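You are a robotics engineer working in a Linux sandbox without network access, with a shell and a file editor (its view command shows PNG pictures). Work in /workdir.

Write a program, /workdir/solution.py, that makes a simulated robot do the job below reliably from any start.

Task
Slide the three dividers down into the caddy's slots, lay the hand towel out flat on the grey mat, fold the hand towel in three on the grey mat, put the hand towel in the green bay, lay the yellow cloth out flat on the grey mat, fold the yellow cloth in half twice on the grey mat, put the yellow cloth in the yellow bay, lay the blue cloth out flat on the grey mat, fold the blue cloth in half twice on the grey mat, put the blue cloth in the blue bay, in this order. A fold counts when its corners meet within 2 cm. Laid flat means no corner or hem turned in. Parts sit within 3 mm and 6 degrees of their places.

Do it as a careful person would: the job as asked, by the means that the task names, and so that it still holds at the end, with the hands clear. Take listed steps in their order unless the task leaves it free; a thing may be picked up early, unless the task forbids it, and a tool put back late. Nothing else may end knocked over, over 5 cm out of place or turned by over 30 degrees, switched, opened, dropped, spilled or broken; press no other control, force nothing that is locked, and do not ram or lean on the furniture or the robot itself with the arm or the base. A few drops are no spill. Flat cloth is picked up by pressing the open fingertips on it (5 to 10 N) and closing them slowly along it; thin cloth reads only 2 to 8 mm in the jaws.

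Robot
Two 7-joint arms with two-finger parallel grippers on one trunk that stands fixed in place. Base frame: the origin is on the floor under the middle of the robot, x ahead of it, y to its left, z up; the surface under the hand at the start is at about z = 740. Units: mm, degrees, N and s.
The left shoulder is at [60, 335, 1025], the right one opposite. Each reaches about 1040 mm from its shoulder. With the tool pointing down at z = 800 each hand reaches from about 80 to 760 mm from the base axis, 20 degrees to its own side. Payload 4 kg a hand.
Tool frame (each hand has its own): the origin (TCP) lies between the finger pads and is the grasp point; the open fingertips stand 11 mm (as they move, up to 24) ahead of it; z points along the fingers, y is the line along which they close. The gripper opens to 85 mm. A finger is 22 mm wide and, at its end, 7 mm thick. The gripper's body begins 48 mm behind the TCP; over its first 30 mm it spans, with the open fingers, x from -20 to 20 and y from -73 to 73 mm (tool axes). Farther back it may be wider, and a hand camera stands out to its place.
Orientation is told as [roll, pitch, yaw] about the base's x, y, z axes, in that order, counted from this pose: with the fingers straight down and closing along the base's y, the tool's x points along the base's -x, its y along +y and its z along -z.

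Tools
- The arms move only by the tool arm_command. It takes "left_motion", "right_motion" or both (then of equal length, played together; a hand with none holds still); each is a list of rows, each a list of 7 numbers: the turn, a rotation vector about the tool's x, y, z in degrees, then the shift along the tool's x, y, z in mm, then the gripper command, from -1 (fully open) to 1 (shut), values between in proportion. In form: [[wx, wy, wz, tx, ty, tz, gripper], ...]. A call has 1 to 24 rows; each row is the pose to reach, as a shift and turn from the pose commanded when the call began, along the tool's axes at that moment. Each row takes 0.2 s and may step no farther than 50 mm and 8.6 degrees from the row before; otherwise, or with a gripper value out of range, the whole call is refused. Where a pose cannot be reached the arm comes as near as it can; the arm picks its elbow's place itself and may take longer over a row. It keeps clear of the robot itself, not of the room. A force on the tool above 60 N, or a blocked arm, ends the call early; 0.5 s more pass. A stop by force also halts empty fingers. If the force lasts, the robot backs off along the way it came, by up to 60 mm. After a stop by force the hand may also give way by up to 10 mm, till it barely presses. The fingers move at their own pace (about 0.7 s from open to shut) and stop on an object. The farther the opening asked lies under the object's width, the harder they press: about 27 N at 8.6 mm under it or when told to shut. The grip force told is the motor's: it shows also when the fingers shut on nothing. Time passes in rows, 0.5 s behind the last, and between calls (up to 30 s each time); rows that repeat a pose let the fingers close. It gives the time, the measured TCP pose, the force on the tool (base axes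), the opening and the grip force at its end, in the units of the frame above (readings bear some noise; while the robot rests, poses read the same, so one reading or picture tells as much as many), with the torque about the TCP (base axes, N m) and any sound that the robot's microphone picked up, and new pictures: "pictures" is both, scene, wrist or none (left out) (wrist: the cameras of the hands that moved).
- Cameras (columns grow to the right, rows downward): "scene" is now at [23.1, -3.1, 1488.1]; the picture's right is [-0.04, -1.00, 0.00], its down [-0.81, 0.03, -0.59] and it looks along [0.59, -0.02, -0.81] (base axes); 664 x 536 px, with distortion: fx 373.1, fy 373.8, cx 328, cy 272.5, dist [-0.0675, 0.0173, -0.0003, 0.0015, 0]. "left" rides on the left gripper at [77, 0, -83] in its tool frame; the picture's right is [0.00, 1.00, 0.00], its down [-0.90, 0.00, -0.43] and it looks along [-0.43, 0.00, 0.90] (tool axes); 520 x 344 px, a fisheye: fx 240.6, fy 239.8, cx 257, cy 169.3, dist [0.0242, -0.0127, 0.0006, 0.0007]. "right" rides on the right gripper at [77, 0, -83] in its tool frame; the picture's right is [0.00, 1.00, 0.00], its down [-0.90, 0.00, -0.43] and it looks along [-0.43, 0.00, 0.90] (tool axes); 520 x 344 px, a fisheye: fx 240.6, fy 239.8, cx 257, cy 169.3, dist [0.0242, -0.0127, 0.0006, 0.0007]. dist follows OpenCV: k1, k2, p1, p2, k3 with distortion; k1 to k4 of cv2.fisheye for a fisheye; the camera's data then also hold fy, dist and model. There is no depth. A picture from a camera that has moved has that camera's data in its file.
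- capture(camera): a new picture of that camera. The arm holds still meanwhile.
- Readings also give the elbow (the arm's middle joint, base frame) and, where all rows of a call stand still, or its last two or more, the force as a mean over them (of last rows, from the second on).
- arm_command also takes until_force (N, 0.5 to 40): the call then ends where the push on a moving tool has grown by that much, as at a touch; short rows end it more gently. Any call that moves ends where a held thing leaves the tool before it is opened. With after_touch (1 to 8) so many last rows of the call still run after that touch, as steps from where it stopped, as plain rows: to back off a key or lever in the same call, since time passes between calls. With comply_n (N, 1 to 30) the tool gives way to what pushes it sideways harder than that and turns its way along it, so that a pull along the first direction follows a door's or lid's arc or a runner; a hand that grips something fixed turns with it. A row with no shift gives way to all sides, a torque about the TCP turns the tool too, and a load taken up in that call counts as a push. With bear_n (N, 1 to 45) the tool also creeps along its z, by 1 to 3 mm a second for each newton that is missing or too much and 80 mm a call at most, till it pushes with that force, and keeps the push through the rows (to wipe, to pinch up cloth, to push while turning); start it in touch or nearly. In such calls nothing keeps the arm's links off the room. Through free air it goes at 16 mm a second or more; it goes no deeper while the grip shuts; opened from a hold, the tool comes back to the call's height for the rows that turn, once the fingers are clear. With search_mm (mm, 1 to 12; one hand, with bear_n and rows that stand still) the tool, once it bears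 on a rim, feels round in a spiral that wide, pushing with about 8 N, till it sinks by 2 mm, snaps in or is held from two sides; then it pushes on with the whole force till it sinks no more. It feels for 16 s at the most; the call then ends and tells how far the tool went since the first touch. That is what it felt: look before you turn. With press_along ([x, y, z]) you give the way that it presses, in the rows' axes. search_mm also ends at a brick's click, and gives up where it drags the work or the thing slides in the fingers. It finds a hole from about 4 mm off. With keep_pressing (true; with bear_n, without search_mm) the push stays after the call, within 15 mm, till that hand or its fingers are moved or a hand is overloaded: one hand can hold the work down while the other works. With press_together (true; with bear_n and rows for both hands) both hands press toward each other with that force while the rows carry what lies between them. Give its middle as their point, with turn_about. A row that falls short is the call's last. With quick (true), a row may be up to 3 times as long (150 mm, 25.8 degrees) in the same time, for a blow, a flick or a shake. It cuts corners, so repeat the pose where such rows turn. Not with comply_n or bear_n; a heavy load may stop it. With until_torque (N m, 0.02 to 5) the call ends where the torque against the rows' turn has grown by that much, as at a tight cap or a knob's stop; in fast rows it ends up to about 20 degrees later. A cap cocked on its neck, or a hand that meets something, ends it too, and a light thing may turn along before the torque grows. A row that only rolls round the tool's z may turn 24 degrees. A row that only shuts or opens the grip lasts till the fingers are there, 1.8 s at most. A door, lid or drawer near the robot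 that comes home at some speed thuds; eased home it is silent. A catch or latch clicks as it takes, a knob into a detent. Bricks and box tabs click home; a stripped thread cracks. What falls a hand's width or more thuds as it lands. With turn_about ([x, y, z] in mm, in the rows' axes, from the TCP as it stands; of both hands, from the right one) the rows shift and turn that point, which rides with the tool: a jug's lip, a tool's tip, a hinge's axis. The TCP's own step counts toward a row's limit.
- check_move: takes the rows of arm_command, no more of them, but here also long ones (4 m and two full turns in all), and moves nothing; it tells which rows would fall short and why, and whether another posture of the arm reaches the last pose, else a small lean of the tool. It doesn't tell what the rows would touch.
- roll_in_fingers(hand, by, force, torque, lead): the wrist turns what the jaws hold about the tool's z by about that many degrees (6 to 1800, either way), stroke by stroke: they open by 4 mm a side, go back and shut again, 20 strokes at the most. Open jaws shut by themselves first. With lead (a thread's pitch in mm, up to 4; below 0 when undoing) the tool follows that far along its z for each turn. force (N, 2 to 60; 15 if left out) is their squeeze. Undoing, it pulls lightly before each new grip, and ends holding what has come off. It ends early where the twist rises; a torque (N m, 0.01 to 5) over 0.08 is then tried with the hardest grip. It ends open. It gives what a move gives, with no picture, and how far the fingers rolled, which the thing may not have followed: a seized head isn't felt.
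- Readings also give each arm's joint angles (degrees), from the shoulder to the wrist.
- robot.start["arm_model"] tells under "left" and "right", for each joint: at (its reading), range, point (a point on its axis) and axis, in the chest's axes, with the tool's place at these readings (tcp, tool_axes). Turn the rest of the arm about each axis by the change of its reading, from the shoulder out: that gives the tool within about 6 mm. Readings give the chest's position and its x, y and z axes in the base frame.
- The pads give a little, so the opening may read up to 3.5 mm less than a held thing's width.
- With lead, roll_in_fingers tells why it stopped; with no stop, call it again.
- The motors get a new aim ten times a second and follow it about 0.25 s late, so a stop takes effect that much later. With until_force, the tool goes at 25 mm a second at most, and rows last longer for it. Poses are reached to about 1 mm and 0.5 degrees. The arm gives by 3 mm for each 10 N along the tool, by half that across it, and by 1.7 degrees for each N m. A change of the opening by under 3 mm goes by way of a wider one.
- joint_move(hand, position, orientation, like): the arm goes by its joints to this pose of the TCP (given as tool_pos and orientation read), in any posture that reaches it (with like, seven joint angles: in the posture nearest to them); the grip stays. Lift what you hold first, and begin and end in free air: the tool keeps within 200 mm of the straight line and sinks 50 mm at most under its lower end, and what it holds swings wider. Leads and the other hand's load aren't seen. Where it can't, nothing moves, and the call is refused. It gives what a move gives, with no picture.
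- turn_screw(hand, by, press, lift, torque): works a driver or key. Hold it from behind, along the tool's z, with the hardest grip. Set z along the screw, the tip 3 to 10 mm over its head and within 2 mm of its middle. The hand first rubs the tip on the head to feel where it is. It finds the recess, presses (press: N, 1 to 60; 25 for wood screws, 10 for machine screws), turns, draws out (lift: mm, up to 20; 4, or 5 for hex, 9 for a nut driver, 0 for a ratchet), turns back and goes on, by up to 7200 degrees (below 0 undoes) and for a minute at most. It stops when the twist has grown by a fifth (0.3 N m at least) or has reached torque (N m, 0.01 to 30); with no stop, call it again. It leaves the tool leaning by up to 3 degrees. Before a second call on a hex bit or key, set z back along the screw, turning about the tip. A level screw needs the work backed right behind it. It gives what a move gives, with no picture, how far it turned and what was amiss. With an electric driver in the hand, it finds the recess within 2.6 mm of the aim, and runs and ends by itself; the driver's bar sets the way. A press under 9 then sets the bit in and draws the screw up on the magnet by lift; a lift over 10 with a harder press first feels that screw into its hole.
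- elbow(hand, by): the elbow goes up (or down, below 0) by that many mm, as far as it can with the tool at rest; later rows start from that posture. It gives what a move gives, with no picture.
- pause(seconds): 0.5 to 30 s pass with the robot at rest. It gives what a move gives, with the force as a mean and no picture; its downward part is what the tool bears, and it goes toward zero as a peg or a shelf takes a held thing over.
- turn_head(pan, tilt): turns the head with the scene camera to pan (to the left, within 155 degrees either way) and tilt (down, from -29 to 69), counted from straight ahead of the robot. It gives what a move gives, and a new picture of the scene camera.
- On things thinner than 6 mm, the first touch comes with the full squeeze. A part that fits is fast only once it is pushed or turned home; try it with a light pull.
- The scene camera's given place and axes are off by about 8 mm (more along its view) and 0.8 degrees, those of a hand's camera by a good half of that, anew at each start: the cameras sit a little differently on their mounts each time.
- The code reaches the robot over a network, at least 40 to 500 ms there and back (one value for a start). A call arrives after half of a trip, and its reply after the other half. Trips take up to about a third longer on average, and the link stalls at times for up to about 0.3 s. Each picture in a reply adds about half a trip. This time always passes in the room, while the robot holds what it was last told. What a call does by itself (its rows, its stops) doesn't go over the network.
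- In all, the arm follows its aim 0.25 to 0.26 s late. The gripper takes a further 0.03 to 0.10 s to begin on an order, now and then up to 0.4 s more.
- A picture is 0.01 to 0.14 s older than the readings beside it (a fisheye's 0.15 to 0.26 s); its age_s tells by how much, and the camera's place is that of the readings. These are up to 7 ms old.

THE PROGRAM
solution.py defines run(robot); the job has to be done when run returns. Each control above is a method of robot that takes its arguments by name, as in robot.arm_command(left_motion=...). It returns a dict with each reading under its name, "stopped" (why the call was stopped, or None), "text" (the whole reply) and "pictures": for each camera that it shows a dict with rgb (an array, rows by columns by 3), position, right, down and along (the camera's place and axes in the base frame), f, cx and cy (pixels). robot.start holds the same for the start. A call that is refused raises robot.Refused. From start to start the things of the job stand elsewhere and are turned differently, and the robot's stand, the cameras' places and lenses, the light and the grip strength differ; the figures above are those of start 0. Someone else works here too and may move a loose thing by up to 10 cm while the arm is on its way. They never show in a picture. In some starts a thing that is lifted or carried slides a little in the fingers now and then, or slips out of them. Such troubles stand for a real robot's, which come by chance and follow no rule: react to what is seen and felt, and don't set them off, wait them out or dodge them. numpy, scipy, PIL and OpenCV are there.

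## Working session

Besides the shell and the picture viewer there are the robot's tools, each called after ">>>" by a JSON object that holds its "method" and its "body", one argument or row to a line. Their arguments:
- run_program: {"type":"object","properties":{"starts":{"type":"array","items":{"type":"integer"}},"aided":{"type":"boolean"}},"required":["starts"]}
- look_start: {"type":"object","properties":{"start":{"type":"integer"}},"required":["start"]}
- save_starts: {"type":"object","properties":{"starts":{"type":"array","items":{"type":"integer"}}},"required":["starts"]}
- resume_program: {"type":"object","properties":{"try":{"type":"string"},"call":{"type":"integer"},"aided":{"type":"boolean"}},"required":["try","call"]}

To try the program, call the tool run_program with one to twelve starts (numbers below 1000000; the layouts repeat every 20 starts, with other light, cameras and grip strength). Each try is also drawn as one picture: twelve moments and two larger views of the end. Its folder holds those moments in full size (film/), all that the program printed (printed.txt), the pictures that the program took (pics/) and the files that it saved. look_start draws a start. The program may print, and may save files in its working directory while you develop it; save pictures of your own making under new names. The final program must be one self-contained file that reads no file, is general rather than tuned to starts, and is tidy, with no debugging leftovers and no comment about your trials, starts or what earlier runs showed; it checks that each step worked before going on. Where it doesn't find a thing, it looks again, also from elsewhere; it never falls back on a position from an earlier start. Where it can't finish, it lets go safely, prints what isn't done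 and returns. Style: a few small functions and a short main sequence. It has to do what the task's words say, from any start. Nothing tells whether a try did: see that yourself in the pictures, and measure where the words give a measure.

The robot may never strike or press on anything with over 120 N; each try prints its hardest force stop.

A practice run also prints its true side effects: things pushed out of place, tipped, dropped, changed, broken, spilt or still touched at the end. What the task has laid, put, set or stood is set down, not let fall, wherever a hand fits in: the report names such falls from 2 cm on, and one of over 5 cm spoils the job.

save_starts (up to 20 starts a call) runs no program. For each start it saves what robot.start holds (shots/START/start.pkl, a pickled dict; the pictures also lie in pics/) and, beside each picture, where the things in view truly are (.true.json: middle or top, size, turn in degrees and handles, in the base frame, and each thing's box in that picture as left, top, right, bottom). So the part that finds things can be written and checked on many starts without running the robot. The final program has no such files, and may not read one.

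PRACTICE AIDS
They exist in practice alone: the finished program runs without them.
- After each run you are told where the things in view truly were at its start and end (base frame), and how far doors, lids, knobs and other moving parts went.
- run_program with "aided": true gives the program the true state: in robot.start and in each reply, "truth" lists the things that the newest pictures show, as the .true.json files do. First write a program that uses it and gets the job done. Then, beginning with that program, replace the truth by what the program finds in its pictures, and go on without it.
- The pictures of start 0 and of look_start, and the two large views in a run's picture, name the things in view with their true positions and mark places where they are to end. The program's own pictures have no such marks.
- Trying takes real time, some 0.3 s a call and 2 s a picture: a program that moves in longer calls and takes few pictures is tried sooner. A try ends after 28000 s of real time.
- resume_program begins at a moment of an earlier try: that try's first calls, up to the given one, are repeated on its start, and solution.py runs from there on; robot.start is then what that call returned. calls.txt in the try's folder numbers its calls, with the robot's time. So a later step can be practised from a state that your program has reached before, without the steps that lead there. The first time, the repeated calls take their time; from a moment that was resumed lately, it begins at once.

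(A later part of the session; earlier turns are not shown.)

```bash
cd /workdir && cat src/caddy.py && cat tools/dry.py tools/lib.py tools/seq.py && cat /tmp/d3.py
```

```text
# ---------------------------------------------------------------- the caddy

# In the caddy's own frame: each bay's middle and half sizes, and the middles of the slots.
BAYS = {"green": ((89.0, 0.0), (74.0, 177.0)), "yellow": ((-76.0, -90.0), (87.0, 87.0)),
        "blue": ((-76.0, 90.0), (87.0, 87.0))}
SLOTS = ((13.0, -91.0), (-77.6, 0.0), (13.0, 91.0))
CADDY_HALF = np.array([167.0, 181.0])
POST = np.array([13.0, 0.0])
FLOOR, RIM = 4.0, 34.0              # heights over the mat
# Views for calibration: the camera's place (outward from the shoulder, aside, up) and the wrist's turn.
SURVEY_VIEWS = ((-150, 0, 210, 45), (-50, -140, 170, 100), (0, 0, 230, 150), (90, 0, 190, 200), (-50, 140, 170, 270))
TABLE = grid((100, -800), (1100, 800), 5.0)


def rough_caddy(view, z):
    """The caddy's pose from the pattern of its bays, and the share of that pattern that is seen."""
    top = view.sample(view.rgb, at_height(TABLE, z))
    return peak(TABLE, *matches(np.dstack([tint(top, colour) > 0.17 for colour in BAYS]), TABLE,
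                                lambda p: np.dstack([(np.abs(p - mid) < half).all(-1) for mid, half in BAYS.values()]),
                                (250, 250), range(-180, 180, 4)))


def bay_edges(view, pose, z, span):
    """The bays' edges in a picture: points in the caddy's frame, their outward normals, the pixels where they show."""
    found = []
    eye, steps, light = local(pose, view.origin), np.linspace(-span, span, 41), view.rgb.max(2)
    for colour, (mid, half) in BAYS.items():
        strength = tint(view.rgb, colour)
        for axis, sign in ((0, 1), (0, -1), (1, 1), (1, -1)):
            normal = np.eye(2)[axis] * sign
            along = np.arange(14 - half[1 - axis], half[1 - axis] - 13, 8.0)
            points = mid + normal * half[axis] + np.outer(along, np.eye(2)[1 - axis])
            if CADDY_HALF[axis] - 8 < points[0] @ normal < eye @ normal:
                continue
            points, facing = points[length(points - POST) > 25], (points[0] - eye) @ normal > 25
            lines = at_height(placed(pose, points[:, None] + steps[:, None] * normal), z)
            for point, line, row, lit in zip(points, view.project(lines), view.sample(strength, lines, np.nan),
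                                             view.sample(light, lines)):
                dim, coloured = lit.min() < 0.55 * lit[0], row[:5].mean() > 0.17
                row = row * lit if dim else row
                level = row[:5].mean()
                if coloured and np.isfinite(row).all() and row[-3:].min() < level / 3 < row[0] / 2 and (facing or not dim):
                    k = np.argmax(row < level / 2)
                    share = (row[k - 1] - level / 2) / (row[k - 1] - row[k])
                    found.append((point, normal, line[k - 1] + share * (line[k] - line[k - 1])))
    return [np.array(column) for column in zip(*found)]


def fit_caddy(pictures, pose, z, mount, calibrate=False, spans=(22, 8, 4), doubt=6.0):
    """The caddy's pose from one camera's pictures, with that camera's mount; the pose is None if they don't fit."""
    def unpack(x):
        return x[:3], x[4:] if calibrate else mount

    def misfit(x):
        pose, mount = unpack(x)
        errors = [mount / ([0.02] * 3 + [12.0] * 3), [x[3] + 0.4], (pose - start) * [1, 1, 3] / doubt]
        for picture, (points, normals, pixels) in edges:
            view = View(picture, mount)
            seen = view.on_level(pixels, z)
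            gaps = ((local(pose, seen) - points) * normals).sum(1)
            errors.append(gaps * view.focal[0] / length(seen - view.origin) - x[3])
        return np.concatenate(errors)

    start, x = pose, np.concatenate([pose, [0.0], mount if calibrate else []])
    for span in spans:
        edges = [(p, bay_edges(View(p, unpack(x)[1]), x[:3], z, span)) for p in pictures]
        edges = [(picture, found) for picture, found in edges if found]
        fit = least_squares(misfit, x, loss="soft_l1", f_scale=0.4, x_scale="jac", max_nfev=25)
        x = fit.x
    near = np.abs(fit.fun[10:]) < 0.8
    sound = edges and near.mean() > 0.5 and np.abs(np.vstack([found[1] for _, found in edges]))[near].sum(0).min() >= 6
    return unpack(x) if sound else (None, mount)


def bare_mat(view, z, caddy):
    """Which points of TABLE show nothing but the mat, which is the plain grey surface round the caddy."""
    top = cv2.GaussianBlur(view.sample(view.rgb, at_height(TABLE, z)).astype(np.float32), (0, 0), 0.7)
    hue, beyond = hues(top), (np.abs(local(caddy, TABLE)) - CADDY_HALF).max(-1)
    plain = (ndimage.gaussian_gradient_magnitude(np.log(top[..., 1] + 4), 0.7) < 0.035) & (beyond > 0)
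    near = plain & (beyond > 30) & (beyond < 250) & (length(hue) < 0.25) & (top.max(-1) > 70)
    return largest(plain & (length(hue - np.median(hue[near], axis=0)) < 0.08))


def largest(mask):
    labels, count = ndimage.label(mask)
    return labels == np.bincount(labels[mask]).argmax() if count else mask


class Room:
    """What is known of the workplace."""

    def __init__(self, rig):
        self.rig = rig
        self.mat = 740.0
        self.caddy = None
        self.sure = False           # whether a hand's camera has confirmed the caddy's pose
        self.free = None            # where on TABLE the mat shows
        self.blocked = np.zeros(TABLE.shape[:2], bool)      # where the cloth in hand has no room
        self.gaps = None            # how far each point of TABLE is from a blocked one
        self.filled = []            # the slots that have their dividers
        self.let_go = np.zeros(2)   # where cloth was last let go
        self.empty = None           # a view of the bay that is to be filled next, and the caddy's pose in it
        self.setbacks = 0           # how many moves in a row have gone wrong
        self.chance = np.random.default_rng(0)      # varies the choice of holds, so that a bad one is not tried for ever

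    def park(self, *hands):
        """Lifts the hands clear, and only then opens them and takes them out of the head camera's way."""
        rig = self.rig
        for hand in hands:
            for _ in range(3):
                now = rig.pose(hand)
                if length(now[:3] - PARK[hand][:3]) < 10 and not rig.twisted(hand):
                    break
                clear = shifted(now, dz=max(self.mat + 150 - now[2], 0))
                if now[2] < self.mat + 140 and rig.move({hand: clear}):
                    continue
                if rig.opening[hand] < OPEN:
                    rig.grip([hand], OPEN, rows=1)
                rig.swing(hand, PARK[hand])

    def reach(self, poses, opening=None):
        """Takes the hands through free air to these poses; a hand that has none gets out of the other's way."""
        rig, goals = self.rig, {**PARK, **poses}
        if "right" not in poses and goals["left"][1] > 60:
            goals["right"] = STANDBY
        for attempt in range(4):
            self.park(*[hand for hand in HANDS if rig.twisted(hand) and not rig.holds(hand)])
            low = [hand for hand in HANDS if rig.pose(hand)[2] < self.mat + 90]
            if low:
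                rig.move({hand: shifted(rig.pose(hand), dz=self.mat + 110 - rig.pose(hand)[2]) for hand in low})
            paths, depth = rig.route(goals)
            if depth > 8 and attempt == 0:
                self.park(*[hand for hand in HANDS if not rig.holds(hand)])
            elif depth > 12:
                raise Trouble("the arms are in each other's way")
            elif rig.move(paths, 245, opening, rest=1):
                if "left the tool" not in rig.last["stopped"]:
                    break
            elif attempt or not any(map(rig.twisted, poses)):
                return rig.settle(*HANDS)
        raise Trouble("a hand was stopped on its way")

    def find_caddy(self):
        """Finds the caddy with the head's camera, turning the head if need be."""
        for view in self.rig.head_views():
            pose, share = rough_caddy(view, self.mat + FLOOR)
            if share > 0.45:
                self.caddy = pose
                return
        raise Trouble("the caddy is not to be seen")

    def track_caddy(self, view):
        """Notes it if a view of the head's camera shows the caddy somewhere else."""
        pose, share = rough_caddy(view, self.mat + FLOOR)
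        if share > 0.6 and length(box(pose[:2], pose[2], *CADDY_HALF) - box(self.caddy[:2], self.caddy[2], *CADDY_HALF)).max() > 20:
            self.caddy, self.sure = pose, False

    def in_caddy(self, points, margin=0):
        return (np.abs(local(self.caddy, points)) < CADDY_HALF + margin).all(-1)

    def in_bay(self, colour, points, margin=0):
        middle, half = BAYS[colour]
        return (np.abs(local(self.caddy, points) - middle) < np.add(half, margin)).all(-1)

    def sight_caddy(self, hand):
        """Corrects the caddy's pose by a picture from a hand's camera, and gives that view."""
        picture = self.rig.picture(hand)
        pose, mount = fit_caddy([picture], self.caddy, self.mat + FLOOR, self.rig.mounts[hand])
        self.sure = pose is not None
        if not self.sure:
            raise Trouble("the caddy is not where it was")
        self.caddy = pose
        return View(picture, mount)

    def walls(self):
        """Points all along the caddy's walls and the dividers that are home."""
        rim = box((0, 0), 0, *2 * CADDY_HALF)
        ends = [*zip(rim, np.roll(rim, 1, 0)), *[(POST, 2 * np.array(slot) - POST) for slot in self.filled]]
        return placed(self.caddy, np.vstack([np.linspace(*pair, 40) for pair in ends]))

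    def map_mat(self, view, hidden=False):
        """Notes where the mat is free, its faint printed lines included. What lies under a cloth is as it was."""
        bare = bare_mat(view, self.mat, self.caddy)
        self.free = bare | ~ndimage.binary_opening(~bare, np.ones((3, 3)), border_value=1)
        self.blocked = np.where(hidden, self.blocked, ~self.free) | self.in_caddy(TABLE, 3)
        self.gaps = 5 * ndimage.distance_transform_edt(~self.blocked)

    def intrusions(self, cover):
        """How deep each of these balls lies in the mat or in what stands on it."""
        over = cover[:, 2] - self.mat
        return cover[:, 3] - np.minimum(over, np.hypot(lookup(self.gaps, TABLE, cover[:, :2]), (over - RIM - 4).clip(0)))

    def on_mat(self, points, margin=0):
        """Which points lie within the outline of the free mat and the caddy, or a margin beyond it."""
        known = self.free | self.in_caddy(TABLE)
        hull = cv2.fillConvexPoly(np.zeros(known.shape, np.float32), cv2.convexHull(cv2.findNonZero(np.uint8(known))), 1)
        return lookup(np.float32(5 * ndimage.distance_transform_edt(hull == 0) <= margin), TABLE, points) > 0.5

    def free_spot(self, half, wish):
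        """The middle, nearest to wish, of an upright box of free mat; where there is none, of the freest box."""
        size = 2 * np.round(np.asarray(half) / 5).astype(int) + 1
        taken = ndimage.uniform_filter(np.float32(self.blocked), size, mode="constant", cval=1) * size.prod()
        cost = 20 * np.maximum(taken - 2, 0) + length(TABLE - wish)
        return TABLE[np.unravel_index(cost.argmin(), cost.shape)]

    def feel_floor(self, hand):
        """Learns the mat's height by touching the floor of the green bay."""
        spot = placed(self.caddy, BAYS["green"][0])
        above = np.array([*spot, self.mat + 70, 0, 0, bearing(spot - SHOULDER[hand][:2]) + SIDE[hand] * 70])
        self.rig.travel({hand: above}, self.mat + 130, opening=0)
        if not self.rig.move({hand: shifted(above, dz=-80)}, speed=20, until_force=3):
            raise Trouble("the caddy's floor was not felt")
        self.mat = self.rig.pose(hand)[2] + 0.3 * self.rig.force(hand)[2] - TIP - FLOOR
        self.rig.move({hand: above}, opening=OPEN)

    def calibrate(self, hand):
        """Learns how a hand's camera sits on its mount from several views of the caddy."""
        rig, pictures = self.rig, []
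        away = bearing(self.caddy[:2] - SHOULDER[hand][:2])
        for out, aside, height, turn in SURVEY_VIEWS:
            eye = at_height(placed([*self.caddy[:2], away], (out, aside * SIDE[hand])), self.mat + height)
            rig.move({hand: rig.viewpoint(hand, eye, away + SIDE[hand] * turn)}, opening=OPEN, rest=1)
            pictures.append(rig.picture(hand))
        pose, rig.mounts[hand] = fit_caddy(pictures, self.caddy, self.mat + FLOOR, rig.mounts[hand], True, (30, 12, 6, 4))
        self.sure = pose is not None
        if self.sure:
            self.caddy = pose
        return self.sure

    def survey(self):
        """Finds the caddy and the mat's height, and calibrates the hands' cameras on the caddy."""
        self.park(*HANDS)
        self.find_caddy()
        self.map_mat(self.rig.look("scene"))
        self.feel_floor("right")
        for hand in ("right", "left"):
            for _ in range(3):
                done = self.calibrate(hand)
                self.park(hand)
                if done:
                    break
                self.find_caddy()
            else:
                raise Trouble(f"the {hand} camera could not be calibrated")
        self.calibrate_head()

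    def calibrate_head(self):
        rig = self.rig
        rig.mounts["scene"] = fit_caddy([rig.picture("scene")], self.caddy, self.mat + FLOOR, np.zeros(6), True, (30, 12, 6), 0.05)[1]
# kinematic dry run with predicted elbows and synthetic outlines: finds coding errors, awkward plans and arm clashes
import sys, os, pickle, glob, time, numpy as np
os.makedirs('/tmp/dry_start208', exist_ok=True); os.chdir('/tmp/dry_start208')
exec(open('/workdir/solution.py').read().replace('def run(', 'def run_('))
def raw(run, n): return pickle.load(open('/workdir/runs/%s/v/%04d.pkl'%(run,n),'rb'))
ST = pickle.load(open(glob.glob('/workdir/shots/*/start.pkl')[0],'rb'))
class Fake:
    Refused = KeyError
    def __init__(s):
        s.st = dict(ST); s.start = s.st; s.st['text']='clock'; s.worst = -99; s.low = 99
        s.arms = {h: Arm(ST['arm_model'][h], ST['chest position']) for h in HANDS}
    def pose(s, h): return np.array([*s.st[h+'_tool_pos'],*s.st[h+'_orientation']])
    def ik(s, h, pose, angles, n=3):
        a = s.arms[h]
        for _ in range(n):
            frames=[np.eye(3)]
            for turn in Rotation.from_rotvec(a.axes*(angles-a.zero)[:,None],degrees=True).as_matrix(): frames.append(frames[-1]@turn)
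            points=np.einsum("nij,nj->ni",frames,a.links).cumsum(0); axes=np.einsum("nij,nj->ni",frames[:-1],a.axes)
            rates=np.vstack([np.cross(axes,points[-1]-points[:-1]).T/300,axes.T])
            error=np.array([*(pose[:3]-points[-1])/300,*Rotation.from_matrix(tool_axes(pose)@(frames[-1]@a.tool).T).as_rotvec()])
            angles=angles+np.degrees(rates.T@np.linalg.solve(rates@rates.T+2e-3*np.eye(6),error)).clip(-12,12); angles=np.clip(angles,*a.stops)
        s.st[h+'_joint angles']=list(angles); s.st[h+'_elbow']=list(points[3]); s.st[h+'_tool_pos']=list(pose[:3]); s.st[h+'_orientation']=list(wrap(pose[3:]))
        if abs(angles[6])>172 or 300*length(error[:3])>12: print('DRY limit', h, pose.round(), angles.round(), round(300*length(error[:3])))
    def out(s, dt): s.st = dict(s.st, clock=s.st['clock']+dt, stopped=None); return s.st
    def joint_move(s, hand, position, orientation, like):
        s.ik(hand, np.array([*position,*orientation]), np.array(like), 30); return s.out(4)
    def arm_command(s, **k):
        hs=[h for h in HANDS if h+'_motion' in k]; p0={h:s.pose(h) for h in hs}; n=len(k[hs[0]+'_motion']); assert n<=24
        if k.get('until_force')==2: n=min(n,2)
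        for i in range(n):
            for h in hs:
                r=np.array(k[h+'_motion'][i]); A=tool_axes(p0[h])
                R=A@Rotation.from_rotvec(r[:3],degrees=True).as_matrix()@np.diag([-1,1,-1])
                s.ik(h,np.array([*(p0[h][:3]+A@r[3:6]),*Rotation.from_matrix(R).as_euler('xyz',degrees=True)]),np.array(s.st[h+'_joint angles']))
                s.st[h+'_width']=max(3,(1-r[6])*42.5)
            s.worst=max(s.worst,overlaps(*[balls(h,s.pose(h),np.array(s.st[h+'_elbow'])-limbs(h,s.pose(h))[1]) for h in HANDS]).max())
        return s.out(0.2*n+0.8)
    def elbow(s,hand,by):
        pose=s.pose(hand); like=[-SIDE[hand]*bearing(pose[:2]-SHOULDER[hand][:2])-10,35,-12,85,5,60,185-wind(hand,pose)]
        now=np.array(s.st[hand+'_joint angles']); d=length(np.array(s.st[hand+'_elbow'])-limbs(hand,pose)[1]); s.ik(hand,pose,np.array(like),30)
        good=np.array(s.st[hand+'_joint angles']); s.ik(hand,pose,good+(now-good)*min(55/d,1),10); return s.out(2)
    def pause(s,**k): return s.out(1)
    def turn_head(s,**k): return s.out(1)
fake=Fake(); room=load_state(Spy(fake),'/workdir/runs/010_start208/state_survey.pkl'); rig=room.rig
scene=raw('010_start208',3) if raw('010_start208',3)[0]=='scene' else None
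nums=sorted(int(f[-8:-4]) for f in glob.glob('/workdir/runs/010_start208/v/*.pkl'))
scene=next(raw('010_start208',n) for n in nums if raw('010_start208',n)[0]=='scene')
Rig.picture=lambda self,camera: scene[1]
room.map_mat(View(scene[1])); room.sure=True; room.sight_caddy=lambda hand: View(scene[1])
def shape(corners):
    corners=np.array(corners,float); pts=grid(corners.min(0)-30,corners.max(0)+30,1.0)
    m=cv2.fillPoly(np.zeros(pts.shape[:2],np.uint8),[np.int32((corners-pts[0,0])[:,::-1])],1)>0
    o=Outline(m,pts,np.full((*m.shape,3),100.)); o.view=View(scene[1]); LAST[0]=o; return o
def trial(name, f, *a):
    fake.worst=-99; t=time.time(); c=fake.st['clock']
    try: r=f(*a); r=None if r is None else (np.min(r,0).round(),np.max(r,0).round())
    except Trouble as e: r='TROUBLE %s'%e; put_down(room,'blue')
    builtins.print(name,r,'overlap',round(fake.worst),'robot s',round(fake.st['clock']-c),'cpu',round(time.time()-t,1))
names=['tcp','g+','g-','cam','body','conn','b2','b3','b4','wr','f1','f2','f3','f4','f5','elb','sh','u1','u2','u3']
def _c2(self, goals):
    paths = dict(zip(goals, in_steps([self.unwound(hand, poses) for hand, poses in goals.items()], 240)))
    B=[self.sweep(hand, paths.get(hand, [self.pose(hand)])) for hand in HANDS]; o=overlaps(*B); k,i,j=np.unravel_index(o.argmax(),o.shape)
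    if o.max()>0 and len(goals)==2:
        P=[paths[h][k] for h in HANDS]
        builtins.print('   clash',round(o.max()),'step',k,'of',len(o),names[i],names[j],P[0].round(),P[1].round(),'drift',[(b[k,15,:3]-limbs(h,p)[1]).round() for h,p,b in zip(HANDS,P,B)],'drift0',[round(length(b[0,15,:3]-limbs(h,paths[h][0])[1])) for h,b in zip(HANDS,B)])
    return _clash(self, goals)
Rig.clash=_c2
room.park(*HANDS)
exec(open(sys.argv[1]).read())
import glob, pickle, os
for f in ['base','vision','rig','caddy','dividers','sight','cloth']:
    if os.path.exists(f'/workdir/src/{f}.py'): exec(open(f'/workdir/src/{f}.py').read())
np.set_printoptions(suppress=True,precision=1,linewidth=200)
def rundir(r): return '/workdir/runs/'+r if '_' in r else glob.glob('/workdir/runs/'+r+'*')[0]
def raw(run,n): return pickle.load(open(rundir(run)+'/v/%04d.pkl'%n,'rb'))
def load(run,n):
    cam,p,m,*_=raw(run,n); return View(p,m)
def numbers(run): return sorted(int(f[-8:-4]) for f in glob.glob(rundir(run)+'/v/*.pkl'))
def room_of(run):
    d, mounts, seats, opening = pickle.load(open(rundir(run)+'/state_survey.pkl','rb'))
    room = Room(None); room.__dict__.update(d); return room
import sys,re,glob
run=sys.argv[1]
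for d in sorted(glob.glob('/workdir/runs/%s_start*'%run)):
    out=[]; col=None
    for l in open(d+'/log.txt'):
        t=re.match(r'\[(\d+) (\d+)s',l)
        if not t: continue
        if 'DIVIDERS' in l: out.append('DIV%s@%s'%('' if 'DONE' in l else 'FAIL',t[2]))
        m=re.search(r'SEEN (\w+) after (.*?) \[(.*?)\] misfit ([\d.]+) share ([\d.]+)',l)
        if m:
            if m[1]!=col: col=m[1]; out.append('\n   %s@%s'%(col,t[2]))
            sh=float(m[5]); s=[float(x) for x in m[3].split()]
            out.append('%d'%round(100*sh)+('/%.0f'%float(m[4]) if sh>0.95 else '')+('[%.0f %.0f %.0f %.0f/%.0f]'%(*s,float(m[4])) if m[2][0]=='F' else ''))
        m=re.search(r'PINCH (.*?) \{(.*)',l)
        if m: out.append(('.' if m[2].count(':')==1 else ':') if m[1]=='spread' else '<%s>'%m[1])
        if 'Trying again' in l: out.append('!'+l.split('again: ')[1].strip().replace('the ','').replace(' ','_')[:18])
        if 'STOWED' in l: out.append('STOWED@'+t[2])
    print(d[-3:],' '.join(out).replace(' . ','.').replace(' : ',':'))
def seen(c):
    o=shape(c); hover(room,o.rim,30); return o
STACK=[None]
def _view_cloth(room,colour,rim=None,lowest=320):
    o=shape(STACK[0]); hover(room,o.rim,30,lowest); return o
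PRACTICE.update(blue=4,yellow=5,green=3)
STACK[0]=box((405,150),3,121,121); trial('stow blue',stow_any,room,'blue',seen(STACK[0]))
trial('stow yellow',stow_any,room,'yellow',seen(STACK[0]))
STACK[0]=box((405,175),2,250,110)
for i in range(3): trial('stow towel',stow_any,room,'green',seen(STACK[0]))
trial('three',fold_in_three,room,'green',seen(box((405,262),92,346,246)))
trial('again',fold_again,room,'blue',seen(box((405,150),2,245,122)))
names_=list(STYLES)
for i in range(8):
    draw_style=lambda: names_[i]
    trial('spread '+names_[i],spread,room,'blue',seen(box((405,250),3*i-9,245,245)))
    builtins.print('   ',PENDING[0])
trial('spread towel',spread,room,'green',seen(box((405,300),3,246,346)))
o=seen(box((405,175),2,250,110))
trial('towel spine',spine_move,room,o,90,np.array([405,160.]),90,0,52,9,10,22,{})
o=seen(box((405,175),2,250,110))
trial('towel spine real',spine_move,room,o,90,placed(room.caddy,BAYS['green'][0]),180,4,52,9,10,22,{})
o=seen(box((405,175),2,250,110))
trial('towel ends',ends_move,room,o,np.array([405,160.]),0,0,45,9,10,22,{})
```

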